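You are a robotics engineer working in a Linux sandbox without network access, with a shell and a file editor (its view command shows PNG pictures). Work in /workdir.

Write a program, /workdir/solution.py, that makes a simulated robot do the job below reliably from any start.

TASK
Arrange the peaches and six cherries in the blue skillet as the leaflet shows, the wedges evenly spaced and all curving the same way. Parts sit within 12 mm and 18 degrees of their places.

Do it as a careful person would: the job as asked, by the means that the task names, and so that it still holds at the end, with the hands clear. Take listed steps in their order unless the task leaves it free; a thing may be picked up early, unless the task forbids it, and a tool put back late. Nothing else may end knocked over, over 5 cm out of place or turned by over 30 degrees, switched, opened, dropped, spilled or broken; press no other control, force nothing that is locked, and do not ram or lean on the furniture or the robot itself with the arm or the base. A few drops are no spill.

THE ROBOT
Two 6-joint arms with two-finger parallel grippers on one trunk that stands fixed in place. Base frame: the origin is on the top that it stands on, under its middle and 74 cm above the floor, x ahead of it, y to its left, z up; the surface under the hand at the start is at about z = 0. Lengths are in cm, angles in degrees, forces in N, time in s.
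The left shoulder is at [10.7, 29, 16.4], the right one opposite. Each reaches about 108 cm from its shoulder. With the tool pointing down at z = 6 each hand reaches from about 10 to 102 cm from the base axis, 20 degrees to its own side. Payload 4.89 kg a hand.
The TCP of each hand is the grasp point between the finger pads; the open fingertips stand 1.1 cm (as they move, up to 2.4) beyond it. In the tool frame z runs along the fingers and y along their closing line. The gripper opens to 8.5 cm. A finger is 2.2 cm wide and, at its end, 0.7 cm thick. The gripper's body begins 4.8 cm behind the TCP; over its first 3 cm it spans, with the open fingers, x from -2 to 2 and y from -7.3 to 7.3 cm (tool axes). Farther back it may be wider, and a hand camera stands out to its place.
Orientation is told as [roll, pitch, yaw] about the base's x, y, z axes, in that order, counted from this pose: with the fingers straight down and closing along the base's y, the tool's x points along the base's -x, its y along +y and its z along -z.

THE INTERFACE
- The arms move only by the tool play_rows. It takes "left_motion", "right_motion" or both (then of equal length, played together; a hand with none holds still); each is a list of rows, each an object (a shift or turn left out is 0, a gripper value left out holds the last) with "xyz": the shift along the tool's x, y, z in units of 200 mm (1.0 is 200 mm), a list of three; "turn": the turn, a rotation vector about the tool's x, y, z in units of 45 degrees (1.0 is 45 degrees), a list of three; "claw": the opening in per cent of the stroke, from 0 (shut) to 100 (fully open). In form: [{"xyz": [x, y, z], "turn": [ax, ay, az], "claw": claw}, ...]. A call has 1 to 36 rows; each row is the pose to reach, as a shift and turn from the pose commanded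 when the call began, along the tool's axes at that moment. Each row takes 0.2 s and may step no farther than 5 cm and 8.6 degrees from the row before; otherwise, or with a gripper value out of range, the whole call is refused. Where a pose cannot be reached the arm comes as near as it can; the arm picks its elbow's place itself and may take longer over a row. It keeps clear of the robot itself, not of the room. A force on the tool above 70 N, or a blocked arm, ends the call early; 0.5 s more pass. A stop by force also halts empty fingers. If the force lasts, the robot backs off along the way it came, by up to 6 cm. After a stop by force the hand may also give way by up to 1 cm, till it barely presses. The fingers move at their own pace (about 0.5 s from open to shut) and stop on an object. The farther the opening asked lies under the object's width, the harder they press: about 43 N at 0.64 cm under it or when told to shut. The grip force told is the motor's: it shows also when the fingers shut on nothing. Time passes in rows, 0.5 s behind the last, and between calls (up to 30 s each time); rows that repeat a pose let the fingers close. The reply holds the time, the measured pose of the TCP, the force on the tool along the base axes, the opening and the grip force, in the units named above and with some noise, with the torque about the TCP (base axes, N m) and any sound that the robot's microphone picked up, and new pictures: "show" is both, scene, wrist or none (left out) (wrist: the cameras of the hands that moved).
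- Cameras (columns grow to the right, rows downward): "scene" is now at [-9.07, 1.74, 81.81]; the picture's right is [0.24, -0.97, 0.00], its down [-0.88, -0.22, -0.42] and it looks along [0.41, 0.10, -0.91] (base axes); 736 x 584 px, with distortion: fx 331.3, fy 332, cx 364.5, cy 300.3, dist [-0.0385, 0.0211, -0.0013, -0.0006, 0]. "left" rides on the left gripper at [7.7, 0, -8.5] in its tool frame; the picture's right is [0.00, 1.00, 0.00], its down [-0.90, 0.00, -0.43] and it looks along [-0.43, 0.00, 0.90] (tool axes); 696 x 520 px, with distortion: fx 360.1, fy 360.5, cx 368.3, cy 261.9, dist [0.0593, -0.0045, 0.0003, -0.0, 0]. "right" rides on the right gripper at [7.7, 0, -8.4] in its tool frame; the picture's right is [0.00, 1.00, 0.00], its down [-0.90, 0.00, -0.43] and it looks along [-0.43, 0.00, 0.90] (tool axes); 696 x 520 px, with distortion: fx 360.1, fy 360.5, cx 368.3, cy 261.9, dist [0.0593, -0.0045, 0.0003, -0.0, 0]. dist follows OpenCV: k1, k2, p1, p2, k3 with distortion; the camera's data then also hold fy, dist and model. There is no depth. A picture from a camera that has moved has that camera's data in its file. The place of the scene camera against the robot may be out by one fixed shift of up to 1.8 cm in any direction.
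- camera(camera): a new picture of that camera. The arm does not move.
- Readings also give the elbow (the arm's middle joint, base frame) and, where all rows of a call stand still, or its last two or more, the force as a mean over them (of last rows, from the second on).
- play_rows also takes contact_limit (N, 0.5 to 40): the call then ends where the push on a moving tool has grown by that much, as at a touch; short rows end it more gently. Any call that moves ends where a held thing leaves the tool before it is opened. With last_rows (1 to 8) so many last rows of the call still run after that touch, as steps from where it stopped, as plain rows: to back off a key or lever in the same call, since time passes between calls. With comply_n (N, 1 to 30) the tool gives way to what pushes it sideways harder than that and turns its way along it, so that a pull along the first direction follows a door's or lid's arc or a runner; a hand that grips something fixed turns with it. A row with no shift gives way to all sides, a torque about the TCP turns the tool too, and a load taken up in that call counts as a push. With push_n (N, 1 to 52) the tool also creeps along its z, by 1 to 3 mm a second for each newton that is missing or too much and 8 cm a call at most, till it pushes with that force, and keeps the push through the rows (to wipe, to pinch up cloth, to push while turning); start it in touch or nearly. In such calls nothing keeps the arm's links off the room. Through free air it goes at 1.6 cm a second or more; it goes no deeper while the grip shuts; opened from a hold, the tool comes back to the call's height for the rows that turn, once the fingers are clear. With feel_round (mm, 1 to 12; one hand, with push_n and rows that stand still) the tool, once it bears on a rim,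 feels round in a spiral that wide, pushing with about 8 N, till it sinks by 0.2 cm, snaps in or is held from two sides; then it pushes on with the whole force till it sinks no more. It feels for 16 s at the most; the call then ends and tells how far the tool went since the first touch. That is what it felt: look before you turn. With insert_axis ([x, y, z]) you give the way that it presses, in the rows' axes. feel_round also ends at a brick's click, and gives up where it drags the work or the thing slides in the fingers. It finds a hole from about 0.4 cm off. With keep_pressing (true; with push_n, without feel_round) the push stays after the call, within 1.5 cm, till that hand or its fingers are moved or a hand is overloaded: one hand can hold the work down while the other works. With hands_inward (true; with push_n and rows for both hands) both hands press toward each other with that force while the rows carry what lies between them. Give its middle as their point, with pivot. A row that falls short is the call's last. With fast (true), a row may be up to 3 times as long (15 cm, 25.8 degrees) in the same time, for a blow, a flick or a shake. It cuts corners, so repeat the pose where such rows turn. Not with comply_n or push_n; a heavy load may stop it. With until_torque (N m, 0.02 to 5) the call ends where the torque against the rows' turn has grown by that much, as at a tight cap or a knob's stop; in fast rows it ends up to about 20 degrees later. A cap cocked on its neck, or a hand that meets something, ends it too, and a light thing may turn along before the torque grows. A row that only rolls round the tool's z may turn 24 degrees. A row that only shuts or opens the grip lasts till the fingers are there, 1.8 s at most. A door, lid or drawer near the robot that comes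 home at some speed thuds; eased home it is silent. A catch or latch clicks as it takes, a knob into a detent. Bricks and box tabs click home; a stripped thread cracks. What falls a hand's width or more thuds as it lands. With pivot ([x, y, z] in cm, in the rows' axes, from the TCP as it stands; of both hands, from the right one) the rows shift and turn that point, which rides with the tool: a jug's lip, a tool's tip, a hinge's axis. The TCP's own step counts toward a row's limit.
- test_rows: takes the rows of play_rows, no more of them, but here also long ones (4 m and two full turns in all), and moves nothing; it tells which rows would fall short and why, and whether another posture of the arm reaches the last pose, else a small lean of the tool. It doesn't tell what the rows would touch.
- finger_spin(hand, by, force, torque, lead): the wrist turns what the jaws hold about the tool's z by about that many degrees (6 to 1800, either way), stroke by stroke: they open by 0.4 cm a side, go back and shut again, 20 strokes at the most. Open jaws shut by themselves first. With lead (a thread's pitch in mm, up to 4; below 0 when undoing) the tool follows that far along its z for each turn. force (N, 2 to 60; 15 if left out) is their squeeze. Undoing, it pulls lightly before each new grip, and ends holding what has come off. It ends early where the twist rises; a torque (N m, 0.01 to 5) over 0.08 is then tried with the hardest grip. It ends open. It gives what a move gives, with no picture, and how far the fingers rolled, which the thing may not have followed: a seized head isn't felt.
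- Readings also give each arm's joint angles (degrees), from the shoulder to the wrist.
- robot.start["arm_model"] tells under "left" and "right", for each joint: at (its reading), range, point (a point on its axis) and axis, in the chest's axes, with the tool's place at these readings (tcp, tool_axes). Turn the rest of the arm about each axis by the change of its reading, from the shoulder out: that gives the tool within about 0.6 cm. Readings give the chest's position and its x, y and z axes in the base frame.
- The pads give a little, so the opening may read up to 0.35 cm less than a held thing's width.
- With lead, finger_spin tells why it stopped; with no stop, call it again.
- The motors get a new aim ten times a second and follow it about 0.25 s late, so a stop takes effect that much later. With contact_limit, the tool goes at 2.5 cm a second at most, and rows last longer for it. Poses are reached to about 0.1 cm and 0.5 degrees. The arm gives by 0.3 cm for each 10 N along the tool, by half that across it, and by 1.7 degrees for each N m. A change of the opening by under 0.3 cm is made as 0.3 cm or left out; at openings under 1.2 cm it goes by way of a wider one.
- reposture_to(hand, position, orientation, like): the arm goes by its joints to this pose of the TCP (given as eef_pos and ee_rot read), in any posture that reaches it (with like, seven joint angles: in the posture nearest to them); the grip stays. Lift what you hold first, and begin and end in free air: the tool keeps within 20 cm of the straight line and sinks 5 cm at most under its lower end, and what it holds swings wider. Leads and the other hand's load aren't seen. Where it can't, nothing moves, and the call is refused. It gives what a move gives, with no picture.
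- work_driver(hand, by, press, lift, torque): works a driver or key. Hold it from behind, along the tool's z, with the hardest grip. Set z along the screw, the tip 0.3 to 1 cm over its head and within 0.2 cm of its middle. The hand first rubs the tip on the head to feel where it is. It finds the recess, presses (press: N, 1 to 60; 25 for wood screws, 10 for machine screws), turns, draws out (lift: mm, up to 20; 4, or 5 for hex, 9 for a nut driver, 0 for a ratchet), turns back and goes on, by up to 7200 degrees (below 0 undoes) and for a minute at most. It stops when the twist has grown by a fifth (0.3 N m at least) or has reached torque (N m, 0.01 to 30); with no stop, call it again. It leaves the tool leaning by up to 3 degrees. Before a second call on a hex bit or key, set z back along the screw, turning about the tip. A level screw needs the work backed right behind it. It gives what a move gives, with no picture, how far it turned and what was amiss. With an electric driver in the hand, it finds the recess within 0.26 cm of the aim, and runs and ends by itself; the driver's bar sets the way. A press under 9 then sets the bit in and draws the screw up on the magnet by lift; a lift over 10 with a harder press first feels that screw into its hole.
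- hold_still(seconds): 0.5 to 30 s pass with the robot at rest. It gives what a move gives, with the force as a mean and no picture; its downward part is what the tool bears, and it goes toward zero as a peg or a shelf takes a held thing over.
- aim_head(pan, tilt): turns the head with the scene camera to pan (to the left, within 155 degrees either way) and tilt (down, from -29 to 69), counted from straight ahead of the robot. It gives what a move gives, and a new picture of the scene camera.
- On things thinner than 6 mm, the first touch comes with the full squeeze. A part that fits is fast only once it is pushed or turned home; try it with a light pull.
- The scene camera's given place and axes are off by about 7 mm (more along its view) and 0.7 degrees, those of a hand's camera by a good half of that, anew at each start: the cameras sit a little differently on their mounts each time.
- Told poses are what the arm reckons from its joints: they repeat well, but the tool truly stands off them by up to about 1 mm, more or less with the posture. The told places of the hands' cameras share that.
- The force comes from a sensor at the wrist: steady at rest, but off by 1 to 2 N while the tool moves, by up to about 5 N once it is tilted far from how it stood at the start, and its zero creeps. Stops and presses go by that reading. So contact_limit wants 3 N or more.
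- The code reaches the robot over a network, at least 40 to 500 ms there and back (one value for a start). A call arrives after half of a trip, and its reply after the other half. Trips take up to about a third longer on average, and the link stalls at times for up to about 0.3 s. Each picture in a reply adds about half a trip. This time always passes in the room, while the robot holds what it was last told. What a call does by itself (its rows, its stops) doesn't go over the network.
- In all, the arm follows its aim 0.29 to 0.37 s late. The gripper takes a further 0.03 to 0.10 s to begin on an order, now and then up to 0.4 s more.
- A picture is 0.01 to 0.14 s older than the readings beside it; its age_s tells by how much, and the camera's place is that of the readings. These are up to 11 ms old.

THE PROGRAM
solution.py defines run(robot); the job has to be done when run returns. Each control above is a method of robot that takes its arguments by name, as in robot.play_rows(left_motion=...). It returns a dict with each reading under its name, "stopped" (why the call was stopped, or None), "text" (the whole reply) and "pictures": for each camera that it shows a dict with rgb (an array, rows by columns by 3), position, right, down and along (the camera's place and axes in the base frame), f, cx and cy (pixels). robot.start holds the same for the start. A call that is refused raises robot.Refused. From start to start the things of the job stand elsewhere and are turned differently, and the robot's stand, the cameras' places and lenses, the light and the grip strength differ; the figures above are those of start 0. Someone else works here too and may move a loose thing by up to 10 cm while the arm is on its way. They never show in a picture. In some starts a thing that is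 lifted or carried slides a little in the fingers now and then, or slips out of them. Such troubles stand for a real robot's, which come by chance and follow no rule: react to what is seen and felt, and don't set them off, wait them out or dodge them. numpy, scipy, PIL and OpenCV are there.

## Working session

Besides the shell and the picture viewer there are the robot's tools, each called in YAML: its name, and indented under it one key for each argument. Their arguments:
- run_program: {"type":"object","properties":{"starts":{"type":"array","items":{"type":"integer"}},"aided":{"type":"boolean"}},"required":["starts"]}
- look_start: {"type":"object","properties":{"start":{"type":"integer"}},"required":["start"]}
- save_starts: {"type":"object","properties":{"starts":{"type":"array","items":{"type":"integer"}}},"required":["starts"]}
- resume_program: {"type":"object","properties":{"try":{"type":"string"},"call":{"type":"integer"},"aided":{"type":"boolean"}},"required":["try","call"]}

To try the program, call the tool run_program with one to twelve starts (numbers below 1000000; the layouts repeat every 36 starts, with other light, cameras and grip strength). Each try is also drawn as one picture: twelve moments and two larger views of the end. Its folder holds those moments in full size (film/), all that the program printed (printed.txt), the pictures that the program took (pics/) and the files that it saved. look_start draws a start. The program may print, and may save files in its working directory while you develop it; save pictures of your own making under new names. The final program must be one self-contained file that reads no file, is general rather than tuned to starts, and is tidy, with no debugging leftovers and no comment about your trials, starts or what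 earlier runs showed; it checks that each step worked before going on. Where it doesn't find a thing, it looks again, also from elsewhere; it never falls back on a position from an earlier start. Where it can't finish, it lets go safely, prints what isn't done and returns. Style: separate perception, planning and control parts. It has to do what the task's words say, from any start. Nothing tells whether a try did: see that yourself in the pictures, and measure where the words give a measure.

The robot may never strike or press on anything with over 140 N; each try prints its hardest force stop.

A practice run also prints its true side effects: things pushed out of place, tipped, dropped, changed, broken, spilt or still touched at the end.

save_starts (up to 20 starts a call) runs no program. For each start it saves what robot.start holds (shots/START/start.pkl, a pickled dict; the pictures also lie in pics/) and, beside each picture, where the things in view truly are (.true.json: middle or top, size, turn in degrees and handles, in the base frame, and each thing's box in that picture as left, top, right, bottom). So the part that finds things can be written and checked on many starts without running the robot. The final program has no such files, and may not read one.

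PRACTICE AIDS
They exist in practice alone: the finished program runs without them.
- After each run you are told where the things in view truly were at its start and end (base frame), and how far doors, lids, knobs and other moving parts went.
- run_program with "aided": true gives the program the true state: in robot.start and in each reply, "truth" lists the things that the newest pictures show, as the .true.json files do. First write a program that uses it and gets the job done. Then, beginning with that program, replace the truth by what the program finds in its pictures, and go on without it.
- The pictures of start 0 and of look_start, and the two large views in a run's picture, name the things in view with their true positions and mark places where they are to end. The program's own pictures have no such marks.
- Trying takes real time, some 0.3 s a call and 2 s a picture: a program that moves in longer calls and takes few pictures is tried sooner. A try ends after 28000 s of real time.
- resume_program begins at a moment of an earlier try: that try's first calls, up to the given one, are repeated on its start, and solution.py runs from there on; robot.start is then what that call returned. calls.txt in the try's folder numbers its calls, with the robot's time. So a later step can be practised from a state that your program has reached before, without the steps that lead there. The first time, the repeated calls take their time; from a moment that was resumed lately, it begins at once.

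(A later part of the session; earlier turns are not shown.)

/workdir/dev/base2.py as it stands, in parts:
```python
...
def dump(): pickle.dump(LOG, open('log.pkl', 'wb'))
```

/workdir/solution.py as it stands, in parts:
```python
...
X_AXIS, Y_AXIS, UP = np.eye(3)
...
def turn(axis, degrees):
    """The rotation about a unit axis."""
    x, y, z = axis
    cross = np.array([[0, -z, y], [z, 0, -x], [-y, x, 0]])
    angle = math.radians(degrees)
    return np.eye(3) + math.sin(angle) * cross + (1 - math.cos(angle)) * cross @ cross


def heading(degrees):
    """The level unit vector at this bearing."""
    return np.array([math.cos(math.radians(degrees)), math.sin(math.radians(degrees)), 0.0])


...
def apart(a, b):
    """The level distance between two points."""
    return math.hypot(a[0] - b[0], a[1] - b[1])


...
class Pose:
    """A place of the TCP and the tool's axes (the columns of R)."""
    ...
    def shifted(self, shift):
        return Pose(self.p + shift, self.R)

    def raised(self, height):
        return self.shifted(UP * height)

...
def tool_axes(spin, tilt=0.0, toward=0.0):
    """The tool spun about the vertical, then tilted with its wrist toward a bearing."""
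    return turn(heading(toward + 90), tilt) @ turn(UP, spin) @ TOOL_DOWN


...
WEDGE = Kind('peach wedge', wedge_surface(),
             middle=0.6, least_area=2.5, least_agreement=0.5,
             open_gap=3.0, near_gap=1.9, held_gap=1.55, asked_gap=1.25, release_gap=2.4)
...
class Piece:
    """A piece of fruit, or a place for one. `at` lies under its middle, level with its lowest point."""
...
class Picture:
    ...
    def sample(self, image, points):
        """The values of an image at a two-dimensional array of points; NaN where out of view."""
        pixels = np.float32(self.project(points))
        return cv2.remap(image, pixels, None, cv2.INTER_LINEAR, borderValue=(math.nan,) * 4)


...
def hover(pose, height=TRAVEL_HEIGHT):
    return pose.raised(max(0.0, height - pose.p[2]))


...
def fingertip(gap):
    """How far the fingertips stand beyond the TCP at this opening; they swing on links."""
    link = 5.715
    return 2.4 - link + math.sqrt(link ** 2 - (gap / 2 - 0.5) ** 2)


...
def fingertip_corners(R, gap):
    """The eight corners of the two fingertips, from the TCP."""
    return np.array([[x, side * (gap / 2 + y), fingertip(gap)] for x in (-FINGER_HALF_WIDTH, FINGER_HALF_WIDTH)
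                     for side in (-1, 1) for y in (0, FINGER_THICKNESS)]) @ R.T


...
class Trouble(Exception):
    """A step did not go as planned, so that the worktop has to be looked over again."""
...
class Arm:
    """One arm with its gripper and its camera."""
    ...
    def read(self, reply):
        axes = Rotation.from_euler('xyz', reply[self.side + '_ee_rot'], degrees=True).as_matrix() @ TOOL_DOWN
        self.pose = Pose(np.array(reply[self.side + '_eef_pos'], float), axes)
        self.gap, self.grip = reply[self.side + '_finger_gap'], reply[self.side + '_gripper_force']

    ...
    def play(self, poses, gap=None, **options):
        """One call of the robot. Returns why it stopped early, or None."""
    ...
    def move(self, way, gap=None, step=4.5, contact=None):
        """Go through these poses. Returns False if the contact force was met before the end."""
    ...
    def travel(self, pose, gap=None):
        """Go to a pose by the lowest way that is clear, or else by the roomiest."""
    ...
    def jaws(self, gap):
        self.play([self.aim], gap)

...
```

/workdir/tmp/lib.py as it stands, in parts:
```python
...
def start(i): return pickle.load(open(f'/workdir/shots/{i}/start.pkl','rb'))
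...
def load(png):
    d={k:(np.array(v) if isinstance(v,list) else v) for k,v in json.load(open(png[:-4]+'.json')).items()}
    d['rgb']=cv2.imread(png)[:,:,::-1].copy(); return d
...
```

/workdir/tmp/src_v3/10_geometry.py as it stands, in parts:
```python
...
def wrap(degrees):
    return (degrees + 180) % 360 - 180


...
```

```bash
cd /workdir; cat > dev/e34.py <<'E'

import json
np.set_printoptions(precision=2, suppress=True)
@dataclass(frozen=True)
class PH:
    spin: float
    pitch: float
    axis: float
    corner: float
    tilt: float = 26
def grasp_pose(piece, hold, gap):
    n = turn(X_AXIS, -hold.axis) @ -Y_AXIS
    R = turn(UP, piece.yaw) @ turn(n, hold.pitch) @ tool_axes(hold.spin, hold.tilt, 90)
    side = R[:, 0] * (1 if R[2, 0] < 0 else -1)
    along = heading(piece.yaw) * np.sign(side @ heading(piece.yaw))
    middle = piece.at + 0.3 * heading(piece.yaw + 90) + hold.corner * along - R[:, 2] * fingertip(gap) - side * 1.1
    return Pose(np.append(middle[:2], piece.at[2] - fingertip_corners(R, gap)[:, 2].min()), R)
def run(robot):
    rng=np.random.default_rng(int(robot.start['left_eef_pos'][0]*100)+SEED)
    L=Arm(robot,'left'); R=Arm(robot,'right')
    R.move([hover(R.aim,33)]); R.travel(R.rest); L.move([hover(L.aim,30)]); L.jaws(0); print('shut',L.grip)
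    D=[]; last=[]; mid=np.array([38,35,0.])
    for rnd in range(ROUNDS+1):
        L.travel(Pose(mid*[1,1,0]+UP*28,tool_axes(0)),6.5)
        W=[t for t in robot.camera(camera='left')['truth'] if t['name']=='peach wedge']
        for d in last:
            t=min(W,key=lambda t:apart(t['centre'],d['c'])); d['after']=t['tilt']; d['moved']=round(apart(t['centre'],d['c']),2); d['turned']=t['yaw']-d['yaw']
        json.dump(D,open('D.json','w')); last=[]
        if rnd==ROUNDS: break
        mid=np.mean([t['centre'] for t in W],axis=0)
        for t in W:
            if not 23<t['tilt']<27 or sorted(apart(o['centre'],t['centre']) for o in W)[1]<4.6: continue
            c=np.array(t['centre']); piece=Piece(WEDGE,c-UP*0.6,t['yaw'])
            P=sample(rng)
            hold=PH(0,-P['pitch'],P['axis'],P['corner'],P['tilt'])
            d=dict(P,c=c.tolist(),yaw=t['yaw'],before=t['tilt']); pose=grasp_pose(piece,hold,3.0)
            try:
                L.move([hover(L.aim,7.5),hover(pose,7.5),pose.raised(0.6)],3.0)
                if L.move([pose.raised(-0.5)],step=0.1,contact=3): raise Trouble('no floor')
                d['floor']=round(L.aim.p[2]-pose.p[2],2); lift=d['floor']+P['h']
                if d['floor']>0.3: raise Trouble('high')
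                L.move([pose.raised(lift+0.1)],3.0); L.move([grasp_pose(piece,hold,2.3).raised(lift+0.05)],2.3)
                L.move([grasp_pose(piece,hold,g).raised(lift) for g in (1.9,1.55)],1.9)
                r=robot.play_rows(left_motion=[{'claw':P.get('ask',1.25)/0.085}]); L.read(r); d['closed']=L.gap,L.grip,r['left_wrist_force'][2],r['stopped']; low=L.aim
                L.play([low.raised(0.5),low.raised(1.0)]); d['lifted']=L.gap,L.grip
                if L.grip>1:
                    up=low.raised(1.0); L.play([up.shifted(s*heading(t['yaw'])) for s in (1,-1,1,-1,1,0,0,0)]); d['shaken']=L.gap,L.grip
                    L.move([low.raised(0.1)],step=0.4)
                L.jaws(2.4); L.move([L.aim.raised(1),L.aim.raised(3)])
            except Trouble as e:
                d['trouble']=str(e)[:60]; L.move([L.aim.raised(3)],3.0)
            D.append(d); last.append(d)
    print(len(D),'trials',sum(d.get('shaken',(0,0))[1]>1 for d in D),'held')
E
cat > tmp/mk.sh <<'E'
#!/bin/bash
# usage: mk.sh dev/eNN.py "extra lines"
cd /workdir; cat src/*.py $1 > solution.py; echo -e "$2" >> solution.py; python3 -c "compile(open('solution.py').read(),'s','exec')"
E
chmod +x tmp/mk.sh; tmp/mk.sh dev/e34.py "SEED=0\nROUNDS=6\ndef sample(rng): return dict(pitch=int(rng.choice([1,10,20,25,30,35,45])),axis=int(rng.choice([30,40,50])),corner=round(rng.uniform(-0.5,0.4),2),tilt=int(rng.choice([18,22,26,30])),h=float(rng.choice([0.0,0.07,0.15])))"
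```

```text
(no output)
```

run_program:
  starts: [15,13,0]
  aided: true

```text
start 15: the program ran to its end; ended at 586 s after 431 calls; force stops 0; side effects: none; picture: runs/043_start15/film.png
truly, at the start (base frame, cm): peach wedge middle [35.1, 52.9, 1.1], turned -2.0 degrees; peach wedge middle [34.9, 47.4, 1.1], turned 2.0 degrees; peach wedge middle [34.7, 42.0, 1.1], turned -8.0 degrees; peach wedge middle [34.5, 36.5, 1.1], turned 1.0 degrees; peach wedge middle [34.3, 31.0, 1.1], turned -1.0 degrees; peach wedge middle [44.3, 52.6, 1.1], turned -8.0 degrees; peach wedge middle [44.1, 47.1, 1.1], turned 3.0 degrees; peach wedge middle [43.9, 41.6, 1.1], turned -5.0 degrees; peach wedge middle [43.7, 36.1, 1.1], turned -5.0 degrees; peach wedge middle [43.5, 30.6, 1.1], turned 3.0 degrees; peach half middle [18.3, -15.2, 1.7], turned -65.0 degrees; candied cherry middle [18.8, -21.8, 1.3], turned -65.0 degrees; candied cherry middle [20.7, -25.8, 1.3], turned -15.0 degrees; candied cherry middle [22.5, -29.8, 1.3], turned 35.0 degrees; candied cherry middle [23.1, -19.8, 1.3], turned 85.0 degrees; candied cherry middle [25.0, -23.8, 1.3], turned 135.0 degrees
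truly, at the end (base frame, cm): peach wedge middle [35.0, 52.7, 1.1], turned 2.0 degrees; peach wedge middle [35.3, 49.9, 1.1], turned -2.0 degrees; peach wedge middle [35.6, 42.3, 1.1], turned -63.0 degrees; peach wedge middle [35.3, 37.0, 1.1], turned -52.0 degrees; peach wedge middle [33.9, 30.9, 1.1], turned -14.0 degrees; peach wedge middle [45.4, 51.4, 1.1], turned -71.0 degrees; peach wedge middle [44.6, 47.0, 1.1], turned -30.0 degrees; peach wedge middle [43.8, 41.7, 1.1], turned -60.0 degrees; peach wedge middle [45.4, 36.0, 1.1], turned -54.0 degrees; peach wedge middle [43.9, 32.7, 1.1], turned -7.0 degrees; peach half middle [18.3, -15.2, 1.7], turned -65.0 degrees; candied cherry middle [18.8, -21.8, 1.3], turned -65.0 degrees; candied cherry middle [20.7, -25.8, 1.3], turned -15.0 degrees; candied cherry middle [22.5, -29.8, 1.3], turned 35.0 degrees; candied cherry middle [23.1, -19.8, 1.3], turned 85.0 degrees; candied cherry middle [25.0, -23.8, 1.3], turned 135.0 degrees
shut 21.3
44 trials 12 held

start 13: the program ran to its end; ended at 800 s after 588 calls; force stops 0; side effects: none; picture: runs/043_start13/film.png
truly, at the start (base frame, cm): peach wedge middle [34.7, 39.4, 1.1], turned 2.0 degrees; peach wedge middle [34.9, 33.9, 1.1], turned 7.0 degrees; peach wedge middle [35.2, 28.4, 1.1], turned -4.0 degrees; peach wedge middle [35.4, 22.9, 1.1], turned 6.0 degrees; peach wedge middle [35.7, 17.4, 1.1], turned 4.0 degrees; peach wedge middle [43.9, 39.8, 1.1], turned -3.0 degrees; peach wedge middle [44.1, 34.3, 1.1], turned 8.0 degrees; peach wedge middle [44.4, 28.8, 1.1], turned 0.0 degrees; peach wedge middle [44.6, 23.3, 1.1], turned 0.0 degrees; peach wedge middle [44.8, 17.8, 1.1], turned 8.0 degrees; peach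 half middle [24.8, -20.9, 1.7], turned -93.0 degrees; candied cherry middle [22.0, -26.9, 1.3], turned -93.0 degrees; candied cherry middle [21.8, -31.3, 1.3], turned -43.0 degrees; candied cherry middle [21.6, -35.7, 1.3], turned 7.0 degrees; candied cherry middle [26.8, -27.2, 1.3], turned 57.0 degrees; candied cherry middle [26.6, -31.6, 1.3], turned 107.0 degrees
truly, at the end (base frame, cm): peach wedge middle [36.2, 41.7, 1.1], turned -19.0 degrees; peach wedge middle [36.7, 36.6, 1.1], turned -46.0 degrees; peach wedge middle [37.5, 29.1, 1.1], turned -58.0 degrees; peach wedge middle [36.8, 25.0, 1.1], turned -35.0 degrees; peach wedge middle [36.5, 19.1, 1.1], turned -28.0 degrees; peach wedge middle [44.5, 41.0, 1.1], turned -29.0 degrees; peach wedge middle [45.3, 34.6, 1.1], turned -38.0 degrees; peach wedge middle [44.4, 28.6, 1.1], turned -87.0 degrees; peach wedge middle [46.1, 23.8, 1.1], turned -27.0 degrees; peach wedge middle [45.7, 17.0, 1.3], turned -33.0 degrees; peach half middle [24.8, -20.9, 1.7], turned -93.0 degrees; candied cherry middle [22.0, -26.9, 1.3], turned -93.0 degrees; candied cherry middle [21.8, -31.3, 1.3], turned -43.0 degrees; candied cherry middle [21.6, -35.7, 1.3], turned 7.0 degrees; candied cherry middle [26.8, -27.2, 1.3], turned 57.0 degrees; candied cherry middle [26.6, -31.6, 1.3], turned 107.0 degrees
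shut 22.7
58 trials 44 held

start 0: the program ran to its end; ended at 579 s after 366 calls; force stops 0; side effects: pw wedge broken; pw wedge broken; pw wedge broken; pw wedge broken; pw wedge broken; picture: runs/043_start0/film.png
truly, at the start (base frame, cm): peach wedge middle [35.4, 42.4, 1.1], turned -12.0 degrees; peach wedge middle [34.2, 37.0, 1.1], turned -8.0 degrees; peach wedge middle [33.1, 31.6, 1.1], turned -18.0 degrees; peach wedge middle [31.9, 26.2, 1.1], turned -9.0 degrees; peach wedge middle [30.7, 20.9, 1.1], turned -11.0 degrees; peach wedge middle [44.4, 40.4, 1.1], turned -18.0 degrees; peach wedge middle [43.2, 35.0, 1.1], turned -7.0 degrees; peach wedge middle [42.1, 29.6, 1.1], turned -15.0 degrees; peach wedge middle [40.9, 24.3, 1.1], turned -15.0 degrees; peach wedge middle [39.7, 18.9, 1.1], turned -7.0 degrees; peach half middle [14.7, -14.0, 1.7], turned -54.0 degrees; candied cherry middle [16.3, -20.4, 1.3], turned -54.0 degrees; candied cherry middle [18.9, -24.0, 1.3], turned -4.0 degrees; candied cherry middle [21.4, -27.6, 1.3], turned 46.0 degrees; candied cherry middle [20.2, -17.6, 1.3], turned 96.0 degrees; candied cherry middle [22.8, -21.2, 1.3], turned 146.0 degrees
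truly, at the end (base frame, cm): peach wedge middle [37.5, 44.0, 1.1], turned -41.0 degrees; peach wedge middle [36.9, 39.5, 1.1], turned -41.0 degrees; peach wedge middle [35.7, 35.1, 1.1], turned -37.0 degrees; peach wedge middle [33.0, 27.6, 1.1], turned -39.0 degrees; peach wedge middle [32.6, 22.4, 1.1], turned -41.0 degrees; peach wedge middle [46.6, 42.0, 1.1], turned -41.0 degrees; peach wedge middle [44.1, 35.3, 1.1], turned -26.0 degrees; peach wedge middle [41.8, 30.9, 1.1], turned -29.0 degrees; peach wedge middle [41.3, 24.3, 1.1], turned -42.0 degrees; peach wedge middle [39.8, 18.6, 1.1], turned -19.0 degrees; peach half middle [14.7, -14.0, 1.7], turned -54.0 degrees; candied cherry middle [16.3, -20.4, 1.3], turned -54.0 degrees; candied cherry middle [18.9, -24.0, 1.3], turned -4.0 degrees; candied cherry middle [21.4, -27.6, 1.3], turned 46.0 degrees; candied cherry middle [20.2, -17.6, 1.3], turned 96.0 degrees; candied cherry middle [22.8, -21.2, 1.3], turned 146.0 degrees
shut 32.2
41 trials 22 held
```

```bash
cd /workdir; cat > tmp/g1.py <<'E'
import json,sys,glob
for run in sys.argv[1:]:
    D=json.load(open(glob.glob(f'/workdir/runs/{run}*/D.json')[0])); print(run)
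    for d in sorted(D,key=lambda d:(d['pitch'],d['tilt'],d['corner'])):
        f=lambda k:'%.2f/%4.1f'%tuple(d[k][:2]) if k in d else '    -    '
        print('p%2d t%2d a%2d c%5.2f h%.2f'%(d['pitch'],d['tilt'],d['axis'],d['corner'],d['h']),f('closed'),f('lifted'),'OK' if d.get('shaken',(0,0))[1]>1 else '--','m%.1f %3d t%d'%(d['moved'],d['turned'],d['after']),d.get('trouble','')[:20],'STOP' if d.get('closed',[0]*4)[3] else '')
E
python3 tmp/g1.py 043_start15 043_start0
```

```text
043_start15
p 1 t18 a30 c 0.04 h0.07 1.57/ 9.5 1.15/ 0.0 -- m0.4  -8 t25  
p 1 t22 a40 c-0.49 h0.07 1.47/ 5.0 1.25/ 0.1 -- m0.1  -8 t25  
p 1 t22 a50 c-0.43 h0.15 1.41/ 2.8 0.99/ 0.1 -- m0.2  -7 t24  
p 1 t22 a40 c-0.26 h0.15 1.44/ 4.2 1.25/ 0.1 -- m0.4  -6 t25  
p 1 t26 a50 c-0.26 h0.00 1.36/ 2.7 1.20/ 0.0 -- m0.4 -11 t25  STOP
p 1 t30 a40 c-0.40 h0.00 1.36/ 3.3 1.20/ 0.0 -- m0.4  -9 t24  
p 1 t30 a40 c-0.24 h0.15     -         -     -- m0.5  -4 t25 high 
p 1 t30 a40 c-0.23 h0.00 1.44/ 4.8 1.20/ 0.1 -- m0.3 -13 t25  
p 1 t30 a50 c-0.19 h0.15 1.41/ 3.2 1.20/ 0.1 -- m0.4 -12 t25  
p10 t22 a30 c-0.14 h0.00 1.57/ 9.1 1.36/ 4.2 -- m0.4 -11 t24  
p10 t26 a30 c 0.01 h0.15 1.47/ 5.2 1.47/ 5.0 -- m0.2 -11 t25  
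p10 t30 a30 c 0.02 h0.15 1.44/ 4.9 1.20/ 0.1 -- m0.4 -11 t25  
p20 t18 a40 c-0.14 h0.15 1.52/ 7.2 1.20/ 0.0 -- m0.3 -15 t25  
p20 t22 a50 c 0.13 h0.15 1.52/ 7.4 1.20/ 0.1 -- m0.1  -7 t25  
p20 t22 a30 c 0.24 h0.00 1.52/10.2 1.12/ 0.2 -- m0.2   6 t25  
p20 t26 a30 c-0.15 h0.07 1.47/ 6.0 1.47/ 5.9 OK m0.3  -9 t25  
p20 t26 a50 c 0.23 h0.00 1.57/ 8.5 1.57/ 8.1 OK m0.0  -6 t25  
p20 t30 a40 c-0.38 h0.07 1.36/ 4.3 1.20/ 0.2 -- m0.5 -13 t25  
p20 t30 a40 c 0.08 h0.07 1.47/ 6.7 1.47/ 6.4 OK m0.2  -3 t25  
p20 t30 a50 c 0.32 h0.00 1.47/ 4.4 1.47/ 5.1 OK m0.1  -4 t24  
p25 t18 a40 c 0.01 h0.07 1.60/10.5 1.47/ 6.9 OK m0.3  -2 t24  
p25 t18 a50 c 0.05 h0.15 1.52/ 7.6 1.20/ 0.1 -- m0.2  -6 t24  
p25 t22 a30 c 0.28 h0.07 1.47/ 7.4 1.15/ 0.2 -- m0.4   1 t25  
p25 t26 a50 c 0.06 h0.07 1.52/ 7.3 1.52/ 7.8 OK m0.1  -7 t25  
p30 t18 a40 c-0.29 h0.07 1.47/ 7.2 1.20/ 0.0 -- m0.4 -18 t25  
p30 t22 a50 c-0.40 h0.00 1.52/ 8.2 1.20/ 0.1 -- m0.4 -24 t25  
p30 t26 a30 c 0.10 h0.07 1.47/ 6.2 1.47/ 6.2 OK m0.4   3 t24  
p30 t26 a40 c 0.34 h0.07 1.41/ 3.9 1.41/ 4.4 OK m0.1   0 t24  
p30 t30 a30 c-0.47 h0.00     -         -     -- m0.4  -3 t25 high 
p30 t30 a30 c 0.14 h0.07 1.41/ 3.9 1.36/ 3.7 OK m0.1   8 t24  
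p30 t30 a40 c 0.36 h0.07 1.41/ 4.5 1.20/ 0.1 -- m0.1  -1 t25  
p35 t18 a40 c-0.07 h0.07 1.52/10.8 1.12/ 0.1 -- m0.2  -6 t24  
p35 t18 a50 c 0.35 h0.07 1.47/ 6.4 1.20/ 0.0 -- m0.3 -11 t25  
p35 t22 a40 c-0.05 h0.00 1.52/ 9.7 1.47/ 8.9 OK m0.5  -5 t24  
p35 t26 a30 c-0.04 h0.15 1.52/ 7.0 1.52/ 6.6 OK m0.2   7 t25  
p35 t30 a40 c-0.27 h0.15 1.28/ 1.6 1.20/ 0.1 -- m0.4  -4 t25  
p35 t30 a50 c-0.01 h0.07 1.44/ 4.1 1.28/ 0.1 -- m0.5  -5 t25  
p35 t30 a30 c 0.29 h0.07 1.41/ 3.9 1.25/ 0.0 -- m0.3   6 t24  
p45 t18 a30 c-0.30 h0.07 1.47/ 7.6 1.15/ 0.1 -- m0.4 -19 t24  
p45 t22 a50 c-0.28 h0.07 1.52/ 8.2 1.52/ 8.2 OK m0.2 -15 t24  
p45 t22 a50 c 0.33 h0.07 1.44/ 4.8 1.25/ 0.0 -- m0.5 -11 t25  
p45 t30 a30 c-0.33 h0.07 1.44/ 5.6 1.20/ 0.0 -- m0.4 -11 t25  
p45 t30 a30 c-0.32 h0.07 1.36/ 3.6 1.25/ 0.0 -- m0.4 -10 t25  
p45 t30 a50 c 0.08 h0.00     -         -     -- m0.6  -4 t25 stopped in row 10 (l 
043_start0
p 1 t22 a40 c-0.50 h0.00     -         -     -- m0.6  -4 t24 high 
p 1 t26 a30 c-0.25 h0.15 1.29/ 0.6 1.25/ 0.0 -- m0.3  -6 t22  STOP
p 1 t30 a40 c-0.39 h0.07 1.32/ 3.3 1.32/ 3.1 OK m0.2  -6 t24  
p 1 t30 a40 c-0.00 h0.00     -         -     -- m0.8  -4 t24 high 
p 1 t30 a40 c 0.31 h0.15     -         -     -- m0.8  -6 t25 high 
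p10 t22 a40 c-0.37 h0.00 1.45/ 8.2 1.45/ 7.6 OK m0.1  -4 t23  
p10 t26 a40 c 0.06 h0.07     -         -     -- m0.1   0 t25 high 
p10 t30 a30 c-0.33 h0.15 1.35/ 3.6 1.25/ 0.0 -- m0.8 -16 t25  
p20 t18 a30 c-0.37 h0.07     -         -     -- m0.8  -6 t25 high 
p20 t22 a30 c-0.44 h0.15 1.39/ 5.6 1.39/ 5.3 OK m0.6  -7 t24  
p20 t22 a30 c-0.37 h0.07 1.45/ 6.9 1.45/ 6.8 OK m0.4  -6 t24  
p20 t22 a40 c-0.24 h0.00 1.52/13.7 1.52/12.4 OK m0.8  -6 t23  
p20 t22 a30 c 0.37 h0.00 1.49/ 9.4 1.16/ 0.0 -- m0.8   1 t23  
p20 t30 a40 c-0.20 h0.15 1.35/ 4.4 1.25/ 0.0 -- m0.3  -9 t25  
p20 t30 a40 c 0.02 h0.07 1.39/ 4.4 1.39/ 5.6 OK m0.5 -16 t24  
p25 t18 a50 c 0.25 h0.00 1.45/ 7.6 1.25/ 0.0 -- m0.2  -5 t24  
p25 t22 a50 c 0.07 h0.15 1.49/ 8.4 1.49/ 8.9 OK m0.1  -7 t24  
p25 t26 a40 c 0.32 h0.00 1.16/41.7 1.19/ 0.1 -- m0.1   2 t13  
p30 t18 a30 c-0.38 h0.07 1.45/ 9.1 1.39/ 7.6 OK m0.6 -13 t24  
p30 t18 a40 c-0.15 h0.15 1.49/ 8.9 1.45/ 6.9 OK m0.3  -6 t23  
p30 t18 a30 c 0.05 h0.00 1.52/12.0 1.49/10.4 OK m0.1   1 t23  
p30 t30 a30 c-0.36 h0.07 1.45/ 7.0 1.45/ 8.0 OK m0.2  -8 t25  
p30 t30 a30 c-0.23 h0.15 1.35/ 7.0 1.35/ 6.9 OK m0.2  -8 t25  
p30 t30 a40 c 0.07 h0.15     -         -     -- m0.3   0 t24 high 
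p30 t30 a50 c 0.17 h0.15 1.35/ 4.6 1.35/ 4.3 OK m0.2  -6 t25  
p30 t30 a40 c 0.37 h0.15 1.29/ 0.3 1.29/ 0.1 -- m0.6   9 t20  STOP
p35 t18 a30 c-0.07 h0.15 1.52/12.0 1.49/10.6 OK m0.1   1 t24  
p35 t22 a30 c-0.31 h0.07 1.49/ 6.1 1.49/ 6.3 OK m0.4  -8 t25  
p35 t26 a30 c-0.43 h0.15 1.39/ 4.5 1.35/ 4.3 OK m0.9 -15 t25  
p35 t26 a30 c-0.42 h0.15     -         -     -- m0.5  -4 t25 high 
p35 t26 a30 c-0.04 h0.00 1.52/11.0 1.52/10.6 OK m0.2   4 t25  
p35 t26 a50 c 0.11 h0.15 1.49/ 8.6 1.49/ 8.4 OK m0.2  -6 t25  
p35 t26 a30 c 0.29 h0.00 1.45/ 5.8 1.45/ 6.4 OK m0.5   0 t24  
p35 t30 a50 c 0.37 h0.07     -         -     -- m0.5  -3 t25 high 
p45 t18 a40 c-0.17 h0.00     -         -     -- m0.0   0 t25 high 
p45 t18 a30 c 0.09 h0.15 1.49/ 9.6 1.49/ 8.3 OK m0.6  -5 t24  
p45 t18 a50 c 0.21 h0.15     -         -     -- m0.5  -3 t24 high 
p45 t22 a40 c-0.08 h0.15 1.52/11.1 1.49/10.5 OK m0.1  -2 t25  
p45 t22 a50 c-0.03 h0.00 1.49/ 6.0 1.49/ 5.9 OK m0.3 -14 t24  
p45 t22 a30 c 0.40 h0.00     -         -     -- m0.5  -3 t25 high 
p45 t30 a40 c 0.04 h0.15     -         -     -- m0.6  -3 t24 stopped in row 4 (le 
```

```bash
cd /workdir; cat > dev/e35.py <<'E'

import json
np.set_printoptions(precision=2, suppress=True)
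def cage_pose(piece,pitch,gap,dx,h,dy):
    R=tool_axes(piece.yaw,abs(pitch),piece.yaw+(0 if pitch>=0 else 180))
    middle=piece.at+dy*heading(piece.yaw+90)+dx*heading(piece.yaw)-R[:,2]*fingertip(gap)
    return Pose(np.append(middle[:2],piece.at[2]+h-fingertip_corners(R,gap)[:,2].min()),R)
def run(robot):
    rng=np.random.default_rng(int(robot.start['left_eef_pos'][0]*100)+SEED)
    L=Arm(robot,'left'); R=Arm(robot,'right')
    R.move([hover(R.aim,33)]); R.travel(R.rest); L.move([hover(L.aim,30)])
    D=[]; last=[]; mid=np.array([38,35,0.])
    for rnd in range(ROUNDS+1):
        L.travel(Pose(mid*[1,1,0]+UP*28,tool_axes(0)),6.5)
        W=[t for t in robot.camera(camera='left')['truth'] if t['name']=='peach wedge']
        for d in last:
            t=min(W,key=lambda t:apart(t['centre'],d['c'])); d['after']=t['tilt']; d['moved']=(turn(UP,-d['yaw'])@(np.array(t['centre'])-d['c']))[:2].round(1).tolist(); d['turned']=wrap(t['yaw']-d['yaw'])
        json.dump(D,open('D.json','w')); last=[]
        if rnd==ROUNDS: break
        mid=np.mean([t['centre'] for t in W],axis=0)
        for t in W:
            if not 23<t['tilt']<27 or sorted(apart(o['centre'],t['centre']) for o in W)[1]<4.8 or (round(t['centre'][1]/5.5)+rnd//2)%2: continue
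            c=np.array(t['centre']); piece=Piece(WEDGE,c-UP*0.6,t['yaw'])
            P=sample(rng); P['turn']=-P['turn'] if t['yaw']>-20 else min(P['turn'],20-t['yaw'])
            d=dict(P,c=c.tolist(),yaw=t['yaw']); pose=cage_pose(piece,P['pitch'],3.6,P['dx'],P['h'],0.1)
            try:
                L.move([hover(L.aim,7.5),hover(pose,7.5),pose.raised(2.5)],3.6)
                if not L.move([pose],step=0.4,contact=3): raise Trouble('met')
                L.jaws(P['gap']); d['grip']=L.grip
                way=[cage_pose(replace(piece,yaw=piece.yaw+a),P['pitch'],P['gap'],P['dx'],P['h'],0.1) for a in np.linspace(0,P['turn'],math.ceil(abs(P['turn'])/5)+1)]
                if not L.move(way,contact=4): d['trouble']='contact'
                d['grip2']=L.grip
                L.move([L.aim.raised(0.1)],3.6); L.move([L.aim.raised(1),L.aim.raised(3)])
            except Trouble as e:
                d['trouble']=str(e)[:60]; L.move([L.aim.raised(3)],3.6)
            D.append(d); last.append(d)
    for d in sorted(D,key=lambda d:(d['pitch'],d['gap'],d['turn'])): print('p%d g%.1f dx%.1f turn %d -> %d lag %d'%(d['pitch'],d['gap'],d['dx'],d['turn'],d['turned'],abs(d['turn'])-abs(d['turned'])),d['moved'],d['after'],d.get('grip'),d.get('grip2'),d.get('trouble',''))
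E
tmp/mk.sh dev/e35.py "SEED=0\nROUNDS=4\ndef sample(rng): return dict(pitch=int(rng.choice([0,15,30])),gap=float(rng.choice([2.5,2.8])),dx=float(rng.choice([0,-0.4])),h=0.15,turn=int(rng.choice([35,70])))"
```

```text
(no output)
```

run_program:
  starts: [15,13]
  aided: true

```text
start 15: the program ran to its end; ended at 232 s after 139 calls; force stops 0; side effects: none; picture: runs/044_start15/film.png
truly, at the start (base frame, cm): peach wedge middle [35.1, 52.9, 1.1], turned -2.0 degrees; peach wedge middle [34.9, 47.4, 1.1], turned 2.0 degrees; peach wedge middle [34.7, 42.0, 1.1], turned -8.0 degrees; peach wedge middle [34.5, 36.5, 1.1], turned 1.0 degrees; peach wedge middle [34.3, 31.0, 1.1], turned -1.0 degrees; peach wedge middle [44.3, 52.6, 1.1], turned -8.0 degrees; peach wedge middle [44.1, 47.1, 1.1], turned 3.0 degrees; peach wedge middle [43.9, 41.6, 1.1], turned -5.0 degrees; peach wedge middle [43.7, 36.1, 1.1], turned -5.0 degrees; peach wedge middle [43.5, 30.6, 1.1], turned 3.0 degrees; peach half middle [18.3, -15.2, 1.7], turned -65.0 degrees; candied cherry middle [18.8, -21.8, 1.3], turned -65.0 degrees; candied cherry middle [20.7, -25.8, 1.3], turned -15.0 degrees; candied cherry middle [22.5, -29.8, 1.3], turned 35.0 degrees; candied cherry middle [23.1, -19.8, 1.3], turned 85.0 degrees; candied cherry middle [25.0, -23.8, 1.3], turned 135.0 degrees
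truly, at the end (base frame, cm): peach wedge middle [35.4, 53.4, 1.1], turned -22.0 degrees; peach wedge middle [34.9, 47.6, 1.1], turned -7.0 degrees; peach wedge middle [35.2, 42.7, 1.1], turned -19.0 degrees; peach wedge middle [34.4, 36.9, 1.1], turned -47.0 degrees; peach wedge middle [34.5, 31.6, 1.1], turned -4.0 degrees; peach wedge middle [44.5, 53.3, 1.1], turned -58.0 degrees; peach wedge middle [44.1, 47.1, 1.1], turned -10.0 degrees; peach wedge middle [43.9, 41.6, 1.1], turned -20.0 degrees; peach wedge middle [43.2, 36.1, 1.1], turned -30.0 degrees; peach wedge middle [43.3, 31.1, 1.1], turned -20.0 degrees; peach half middle [18.3, -15.2, 1.7], turned -65.0 degrees; candied cherry middle [18.8, -21.8, 1.3], turned -65.0 degrees; candied cherry middle [20.7, -25.8, 1.3], turned -15.0 degrees; candied cherry middle [22.5, -29.8, 1.3], turned 35.0 degrees; candied cherry middle [23.1, -19.8, 1.3], turned 85.0 degrees; candied cherry middle [25.0, -23.8, 1.3], turned 135.0 degrees
p0 g2.5 dx0.0 turn -70 -> -7 lag 63 [0.1, 0.2] 25 0.1 0.0 contact
p0 g2.5 dx-0.4 turn -70 -> -10 lag 60 [0.0, 0.1] 25 0.1 0.3 contact
p0 g2.5 dx0.0 turn -35 -> -19 lag 16 [-0.0, 0.3] 25 0.0 1.1 
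p0 g2.5 dx0.0 turn -35 -> -6 lag 29 [-0.1, 0.1] 25 0.0 0.3 contact
p0 g2.5 dx0.0 turn 40 -> 17 lag 23 [0.1, 0.1] 25 0.0 0.3 contact
p0 g2.8 dx-0.4 turn -70 -> -25 lag 45 [0.2, 0.4] 25 0.1 0.2 contact
p0 g2.8 dx0.0 turn 35 -> 15 lag 20 [-0.0, 0.2] 25 0.0 0.0 
p15 g2.5 dx0.0 turn -70 -> -42 lag 28 [-0.0, 0.4] 25 0.1 0.0 contact
p15 g2.5 dx0.0 turn -35 -> -11 lag 24 [-0.1, -0.1] 25 0.0 0.1 
p15 g2.8 dx-0.4 turn -70 -> -41 lag 29 [-0.2, 0.4] 25 0.0 0.1 
p15 g2.8 dx-0.4 turn -70 -> -42 lag 28 [-0.0, 0.3] 25 0.1 0.0 
p15 g2.8 dx0.0 turn -35 -> -6 lag 29 [0.0, 0.0] 25 0.1 0.0 
p15 g2.8 dx0.0 turn 64 -> 22 lag 42 [0.1, 0.3] 25 0.0 0.1 contact
p30 g2.5 dx-0.4 turn -70 -> -35 lag 35 [-0.4, 0.3] 25 0.1 0.1 
p30 g2.5 dx-0.4 turn -35 -> -3 lag 32 [-0.1, -0.1] 25 0.0 0.2 
p30 g2.5 dx0.0 turn 52 -> 13 lag 39 [0.0, 0.1] 25 0.1 1.3 contact
p30 g2.8 dx0.0 turn -70 -> -24 lag 46 [-0.4, 0.1] 25 0.0 0.1 
p30 g2.8 dx0.0 turn -35 -> -3 lag 32 [-0.0, -0.1] 25 0.2 0.1 
p30 g2.8 dx-0.4 turn -35 -> -1 lag 34 [-0.1, -0.1] 25 0.1 0.0 
p30 g2.8 dx-0.4 turn -35 -> -3 lag 32 [-0.0, 0.1] 25 0.0 0.1

start 13: the program ran to its end; ended at 221 s after 139 calls; force stops 0; side effects: none; picture: runs/044_start13/film.png
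truly, at the start (base frame, cm): peach wedge middle [34.7, 39.4, 1.1], turned 2.0 degrees; peach wedge middle [34.9, 33.9, 1.1], turned 7.0 degrees; peach wedge middle [35.2, 28.4, 1.1], turned -4.0 degrees; peach wedge middle [35.4, 22.9, 1.1], turned 6.0 degrees; peach wedge middle [35.7, 17.4, 1.1], turned 4.0 degrees; peach wedge middle [43.9, 39.8, 1.1], turned -3.0 degrees; peach wedge middle [44.1, 34.3, 1.1], turned 8.0 degrees; peach wedge middle [44.4, 28.8, 1.1], turned 0.0 degrees; peach wedge middle [44.6, 23.3, 1.1], turned 0.0 degrees; peach wedge middle [44.8, 17.8, 1.1], turned 8.0 degrees; peach half middle [24.8, -20.9, 1.7], turned -93.0 degrees; candied cherry middle [22.0, -26.9, 1.3], turned -93.0 degrees; candied cherry middle [21.8, -31.3, 1.3], turned -43.0 degrees; candied cherry middle [21.6, -35.7, 1.3], turned 7.0 degrees; candied cherry middle [26.8, -27.2, 1.3], turned 57.0 degrees; candied cherry middle [26.6, -31.6, 1.3], turned 107.0 degrees
truly, at the end (base frame, cm): peach wedge middle [34.7, 39.3, 1.1], turned -3.0 degrees; peach wedge middle [34.8, 34.0, 1.1], turned -15.0 degrees; peach wedge middle [35.3, 28.8, 1.1], turned -28.0 degrees; peach wedge middle [35.4, 23.3, 1.1], turned -15.0 degrees; peach wedge middle [35.7, 17.7, 1.1], turned -12.0 degrees; peach wedge middle [43.6, 40.3, 1.1], turned -1.0 degrees; peach wedge middle [44.1, 34.2, 1.1], turned -7.0 degrees; peach wedge middle [44.5, 29.5, 1.1], turned -30.0 degrees; peach wedge middle [44.6, 23.5, 1.1], turned -17.0 degrees; peach wedge middle [44.7, 17.8, 1.1], turned -13.0 degrees; peach half middle [24.8, -20.9, 1.7], turned -93.0 degrees; candied cherry middle [22.0, -26.9, 1.3], turned -93.0 degrees; candied cherry middle [21.8, -31.3, 1.3], turned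 -43.0 degrees; candied cherry middle [21.6, -35.7, 1.3], turned 7.0 degrees; candied cherry middle [26.8, -27.2, 1.3], turned 57.0 degrees; candied cherry middle [26.6, -31.6, 1.3], turned 107.0 degrees
p0 g2.5 dx-0.4 turn -35 -> -10 lag 25 [0.0, 0.1] 25 0.1 0.0 contact
p0 g2.5 dx0.0 turn -35 -> -18 lag 17 [0.0, 0.1] 25 0.1 0.7 
p0 g2.5 dx0.0 turn 65 -> 17 lag 48 [0.1, 0.1] 25 0.0 0.2 contact
p0 g2.8 dx0.0 turn -35 -> -13 lag 22 [-0.1, 0.2] 25 0.1 0.0 
p0 g2.8 dx0.0 turn -35 -> -14 lag 21 [-0.0, 0.3] 25 0.0 0.6 
p0 g2.8 dx-0.4 turn -35 -> -16 lag 19 [0.0, 0.4] 25 0.1 0.2 
p0 g2.8 dx0.0 turn 52 -> 31 lag 21 [0.0, 0.4] 25 0.1 0.1 
p15 g2.5 dx0.0 turn -35 -> -11 lag 24 [0.0, 0.0] 25 0.0 0.5 
p15 g2.5 dx0.0 turn -35 -> -10 lag 25 [-0.1, -0.0] 25 0.0 0.2 
p15 g2.8 dx-0.4 turn -70 -> -41 lag 29 [-0.1, 0.4] 25 0.0 0.3 
p15 g2.8 dx-0.4 turn -70 -> -39 lag 31 [-0.1, 0.4] 25 0.0 0.1 
p15 g2.8 dx-0.4 turn -35 -> -7 lag 28 [0.0, 0.1] 25 0.0 0.0 
p30 g2.5 dx0.0 turn -70 -> -29 lag 41 [-0.5, 0.2] 25 0.2 0.1 
p30 g2.5 dx-0.4 turn -35 -> -2 lag 33 [0.0, -0.1] 25 0.1 0.0 
p30 g2.5 dx0.0 turn -35 -> -4 lag 31 [-0.1, -0.2] 25 0.0 0.0 
p30 g2.5 dx-0.4 turn -35 -> -3 lag 32 [-0.1, -0.1] 25 0.0 0.2 
p30 g2.8 dx0.0 turn -35 -> -3 lag 32 [0.0, 0.0] 25 0.1 0.0 
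p30 g2.8 dx0.0 turn -35 -> -2 lag 33 [0.0, -0.1] 25 0.0 0.0 
p30 g2.8 dx-0.4 turn -35 -> 0 lag 35 [0.0, -0.1] 25 0.1 0.0 
p30 g2.8 dx0.0 turn 35 -> 9 lag 26 [-0.0, 0.4] 25 0.0 1.0
```

```bash
cd /workdir; cat > dev/e36.py <<'E'

import json
np.set_printoptions(precision=2, suppress=True)
def cage_pose(piece,tilt,beta,gap,dx,h,dy):
    R=tool_axes(piece.yaw,tilt,piece.yaw+beta)
    middle=piece.at+dy*heading(piece.yaw+90)+dx*heading(piece.yaw)-R[:,2]*fingertip(gap)
    return Pose(np.append(middle[:2],piece.at[2]+h-fingertip_corners(R,gap)[:,2].min()),R)
def run(robot):
    rng=np.random.default_rng(int(robot.start['left_eef_pos'][0]*100)+SEED)
    L=Arm(robot,'left'); R=Arm(robot,'right')
    R.move([hover(R.aim,33)]); R.travel(R.rest); L.move([hover(L.aim,30)])
    D=[]; last=[]; mid=np.array([38,35,0.])
    for rnd in range(ROUNDS+1):
        L.travel(Pose(mid*[1,1,0]+UP*28,tool_axes(0)),6.5)
        W=[t for t in robot.camera(camera='left')['truth'] if t['name']=='peach wedge']
        for d in last:
            t=min(W,key=lambda t:apart(t['centre'],d['c'])); d['after']=t['tilt']; d['moved']=((turn(UP,-d['yaw'])@(np.array(t['centre'])-d['c']))[:2]*[-d['s'],1]).round(1).tolist(); d['turned']=wrap(t['yaw']-d['yaw'])
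        json.dump(D,open('D.json','w')); last=[]
        if rnd==ROUNDS: break
        mid=np.mean([t['centre'] for t in W],axis=0)
        for n,t in enumerate(W):
            if not 23<t['tilt']<27 or sorted(apart(o['centre'],t['centre']) for o in W)[1]<4.5 or (n+rnd//2)%2: continue
            c=np.array(t['centre']); piece=Piece(WEDGE,c-UP*0.6,t['yaw'])
            P=sample(rng); s=-1 if t['yaw']>-18 else 1
            roll=P['tilt']*math.sin(math.radians(P['beta'])); gap=2.35-0.029*roll+P['slack']; dy=0.1+roll*0.008
            beta=P['beta'] if s<0 else 180-P['beta']; dx=-s*P['dx']; wide=2.35-0.029*roll+1.35
            d=dict(P,c=c.tolist(),yaw=t['yaw'],s=s,gap=gap); pose=cage_pose(piece,P['tilt'],beta,wide,dx,P['h'],dy)
            try:
                L.move([hover(L.aim,7.5),hover(pose,7.5),pose.raised(2.5)],wide)
                if not L.move([pose],step=0.4,contact=3): raise Trouble('met')
                L.jaws(gap); d['grip']=L.grip
                way=[cage_pose(replace(piece,yaw=piece.yaw+a),P['tilt'],beta,gap,dx,P['h'],dy) for a in np.linspace(0,s*P['turn'],math.ceil(P['turn']/5)+1)]
                if not L.move(way,contact=4): d['trouble']='contact'
                d['grip2']=L.grip
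                L.move([L.aim.raised(0.35)],wide); L.move([L.aim.raised(1),L.aim.raised(3)])
            except Trouble as e:
                d['trouble']=str(e)[:60]; L.move([L.aim.raised(3)],3.6)
            D.append(d); last.append(d)
    print(len(D))
E
cat > tmp/g2.py <<'E'
import json,sys,glob
D=[dict(d,run=f.split('/')[-2][-2:]) for f in glob.glob(f'/workdir/runs/{sys.argv[1]}*/D.json') for d in json.load(open(f))]
from itertools import groupby
key=lambda d:(d['beta'],d['tilt'],d['slack'],d['dx'])
for k,g in groupby(sorted(D,key=key),key):
    g=list(g); print('b%d t%d s%.2f dx%.1f:'%k,'  '.join('%d%s(%.1f,%.1f)%s'%(d['turned']*d['s'],'!'+d['trouble'][:3] if 'trouble' in d else '',*d['moved'],'' if d['after']==25 else 't%d'%d['after']) for d in g),'grip',max(d.get('grip2',0) for d in g))
E
tmp/mk.sh dev/e36.py "SEED=0\nROUNDS=6\ndef sample(rng): return dict(beta=int(rng.choice([0,30,60,90])),tilt=int(rng.choice([18,26])),slack=float(rng.choice([0.35,0.6])),dx=float(rng.choice([0,-0.4])),h=0.15,turn=70)"
```

```text
(no output)
```

run_program:
  starts: [15,13,0]
  aided: true

```text
start 15: the program ran to its end; ended at 338 s after 193 calls; force stops 0; side effects: none; picture: runs/045_start15/film.png
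truly, at the start (base frame, cm): peach wedge middle [35.1, 52.9, 1.1], turned -2.0 degrees; peach wedge middle [34.9, 47.4, 1.1], turned 2.0 degrees; peach wedge middle [34.7, 42.0, 1.1], turned -8.0 degrees; peach wedge middle [34.5, 36.5, 1.1], turned 1.0 degrees; peach wedge middle [34.3, 31.0, 1.1], turned -1.0 degrees; peach wedge middle [44.3, 52.6, 1.1], turned -8.0 degrees; peach wedge middle [44.1, 47.1, 1.1], turned 3.0 degrees; peach wedge middle [43.9, 41.6, 1.1], turned -5.0 degrees; peach wedge middle [43.7, 36.1, 1.1], turned -5.0 degrees; peach wedge middle [43.5, 30.6, 1.1], turned 3.0 degrees; peach half middle [18.3, -15.2, 1.7], turned -65.0 degrees; candied cherry middle [18.8, -21.8, 1.3], turned -65.0 degrees; candied cherry middle [20.7, -25.8, 1.3], turned -15.0 degrees; candied cherry middle [22.5, -29.8, 1.3], turned 35.0 degrees; candied cherry middle [23.1, -19.8, 1.3], turned 85.0 degrees; candied cherry middle [25.0, -23.8, 1.3], turned 135.0 degrees
truly, at the end (base frame, cm): peach wedge middle [35.2, 53.4, 1.1], turned -33.0 degrees; peach wedge middle [34.5, 47.4, 1.1], turned -26.0 degrees; peach wedge middle [34.5, 41.7, 1.1], turned -25.0 degrees; peach wedge middle [34.6, 36.9, 1.1], turned -5.0 degrees; peach wedge middle [34.0, 31.9, 1.1], turned -41.0 degrees; peach wedge middle [44.3, 52.2, 1.1], turned -7.0 degrees; peach wedge middle [44.4, 47.7, 1.1], turned 4.0 degrees; peach wedge middle [44.1, 42.0, 1.1], turned -6.0 degrees; peach wedge middle [43.8, 36.4, 1.1], turned -6.0 degrees; peach wedge middle [43.7, 31.3, 1.1], turned 8.0 degrees; peach half middle [18.3, -15.2, 1.7], turned -65.0 degrees; candied cherry middle [18.8, -21.8, 1.3], turned -65.0 degrees; candied cherry middle [20.7, -25.8, 1.3], turned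 -15.0 degrees; candied cherry middle [22.5, -29.8, 1.3], turned 35.0 degrees; candied cherry middle [23.1, -19.8, 1.3], turned 85.0 degrees; candied cherry middle [25.0, -23.8, 1.3], turned 135.0 degrees
28

start 13: the program ran to its end; ended at 355 s after 205 calls; force stops 0; side effects: none; picture: runs/045_start13/film.png
truly, at the start (base frame, cm): peach wedge middle [34.7, 39.4, 1.1], turned 2.0 degrees; peach wedge middle [34.9, 33.9, 1.1], turned 7.0 degrees; peach wedge middle [35.2, 28.4, 1.1], turned -4.0 degrees; peach wedge middle [35.4, 22.9, 1.1], turned 6.0 degrees; peach wedge middle [35.7, 17.4, 1.1], turned 4.0 degrees; peach wedge middle [43.9, 39.8, 1.1], turned -3.0 degrees; peach wedge middle [44.1, 34.3, 1.1], turned 8.0 degrees; peach wedge middle [44.4, 28.8, 1.1], turned 0.0 degrees; peach wedge middle [44.6, 23.3, 1.1], turned 0.0 degrees; peach wedge middle [44.8, 17.8, 1.1], turned 8.0 degrees; peach half middle [24.8, -20.9, 1.7], turned -93.0 degrees; candied cherry middle [22.0, -26.9, 1.3], turned -93.0 degrees; candied cherry middle [21.8, -31.3, 1.3], turned -43.0 degrees; candied cherry middle [21.6, -35.7, 1.3], turned 7.0 degrees; candied cherry middle [26.8, -27.2, 1.3], turned 57.0 degrees; candied cherry middle [26.6, -31.6, 1.3], turned 107.0 degrees
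truly, at the end (base frame, cm): peach wedge middle [34.9, 39.5, 1.1], turned 0.0 degrees; peach wedge middle [34.9, 33.7, 1.1], turned -21.0 degrees; peach wedge middle [35.1, 28.1, 1.1], turned -19.0 degrees; peach wedge middle [35.9, 23.5, 1.1], turned -12.0 degrees; peach wedge middle [35.7, 18.0, 1.1], turned -44.0 degrees; peach wedge middle [43.8, 39.8, 1.1], turned -29.0 degrees; peach wedge middle [43.9, 34.2, 1.1], turned -12.0 degrees; peach wedge middle [44.8, 29.4, 1.1], turned 7.0 degrees; peach wedge middle [44.8, 23.5, 1.1], turned 10.0 degrees; peach wedge middle [45.1, 18.5, 1.1], turned -9.0 degrees; peach half middle [24.8, -20.9, 1.7], turned -93.0 degrees; candied cherry middle [22.0, -26.9, 1.3], turned -93.0 degrees; candied cherry middle [21.8, -31.3, 1.3], turned -43.0 degrees; candied cherry middle [21.6, -35.7, 1.3], turned 7.0 degrees; candied cherry middle [26.8, -27.2, 1.3], turned 57.0 degrees; candied cherry middle [26.6, -31.6, 1.3], turned 107.0 degrees
30

start 0: the program ran to its end; ended at 399 s after 205 calls; force stops 0; side effects: none; picture: runs/045_start0/film.png
truly, at the start (base frame, cm): peach wedge middle [35.4, 42.4, 1.1], turned -12.0 degrees; peach wedge middle [34.2, 37.0, 1.1], turned -8.0 degrees; peach wedge middle [33.1, 31.6, 1.1], turned -18.0 degrees; peach wedge middle [31.9, 26.2, 1.1], turned -9.0 degrees; peach wedge middle [30.7, 20.9, 1.1], turned -11.0 degrees; peach wedge middle [44.4, 40.4, 1.1], turned -18.0 degrees; peach wedge middle [43.2, 35.0, 1.1], turned -7.0 degrees; peach wedge middle [42.1, 29.6, 1.1], turned -15.0 degrees; peach wedge middle [40.9, 24.3, 1.1], turned -15.0 degrees; peach wedge middle [39.7, 18.9, 1.1], turned -7.0 degrees; peach half middle [14.7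, -14.0, 1.7], turned -54.0 degrees; candied cherry middle [16.3, -20.4, 1.3], turned -54.0 degrees; candied cherry middle [18.9, -24.0, 1.3], turned -4.0 degrees; candied cherry middle [21.4, -27.6, 1.3], turned 46.0 degrees; candied cherry middle [20.2, -17.6, 1.3], turned 96.0 degrees; candied cherry middle [22.8, -21.2, 1.3], turned 146.0 degrees
truly, at the end (base frame, cm): peach wedge middle [35.4, 42.8, 1.1], turned -30.0 degrees; peach wedge middle [34.3, 37.1, 1.1], turned -34.0 degrees; peach wedge middle [33.3, 32.0, 1.1], turned -39.0 degrees; peach wedge middle [32.2, 26.5, 1.1], turned -16.0 degrees; peach wedge middle [30.9, 21.3, 1.1], turned -28.0 degrees; peach wedge middle [44.6, 41.1, 1.1], turned -14.0 degrees; peach wedge middle [43.4, 35.9, 1.1], turned -24.0 degrees; peach wedge middle [42.6, 30.2, 1.1], turned -31.0 degrees; peach wedge middle [41.9, 25.0, 1.1], turned -16.0 degrees; peach wedge middle [39.9, 19.3, 1.1], turned -21.0 degrees; peach half middle [14.7, -14.0, 1.7], turned -54.0 degrees; candied cherry middle [16.3, -20.4, 1.3], turned -54.0 degrees; candied cherry middle [18.9, -24.0, 1.3], turned -4.0 degrees; candied cherry middle [21.4, -27.6, 1.3], turned 46.0 degrees; candied cherry middle [20.2, -17.6, 1.3], turned 96.0 degrees; candied cherry middle [22.8, -21.2, 1.3], turned 146.0 degrees
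30
```

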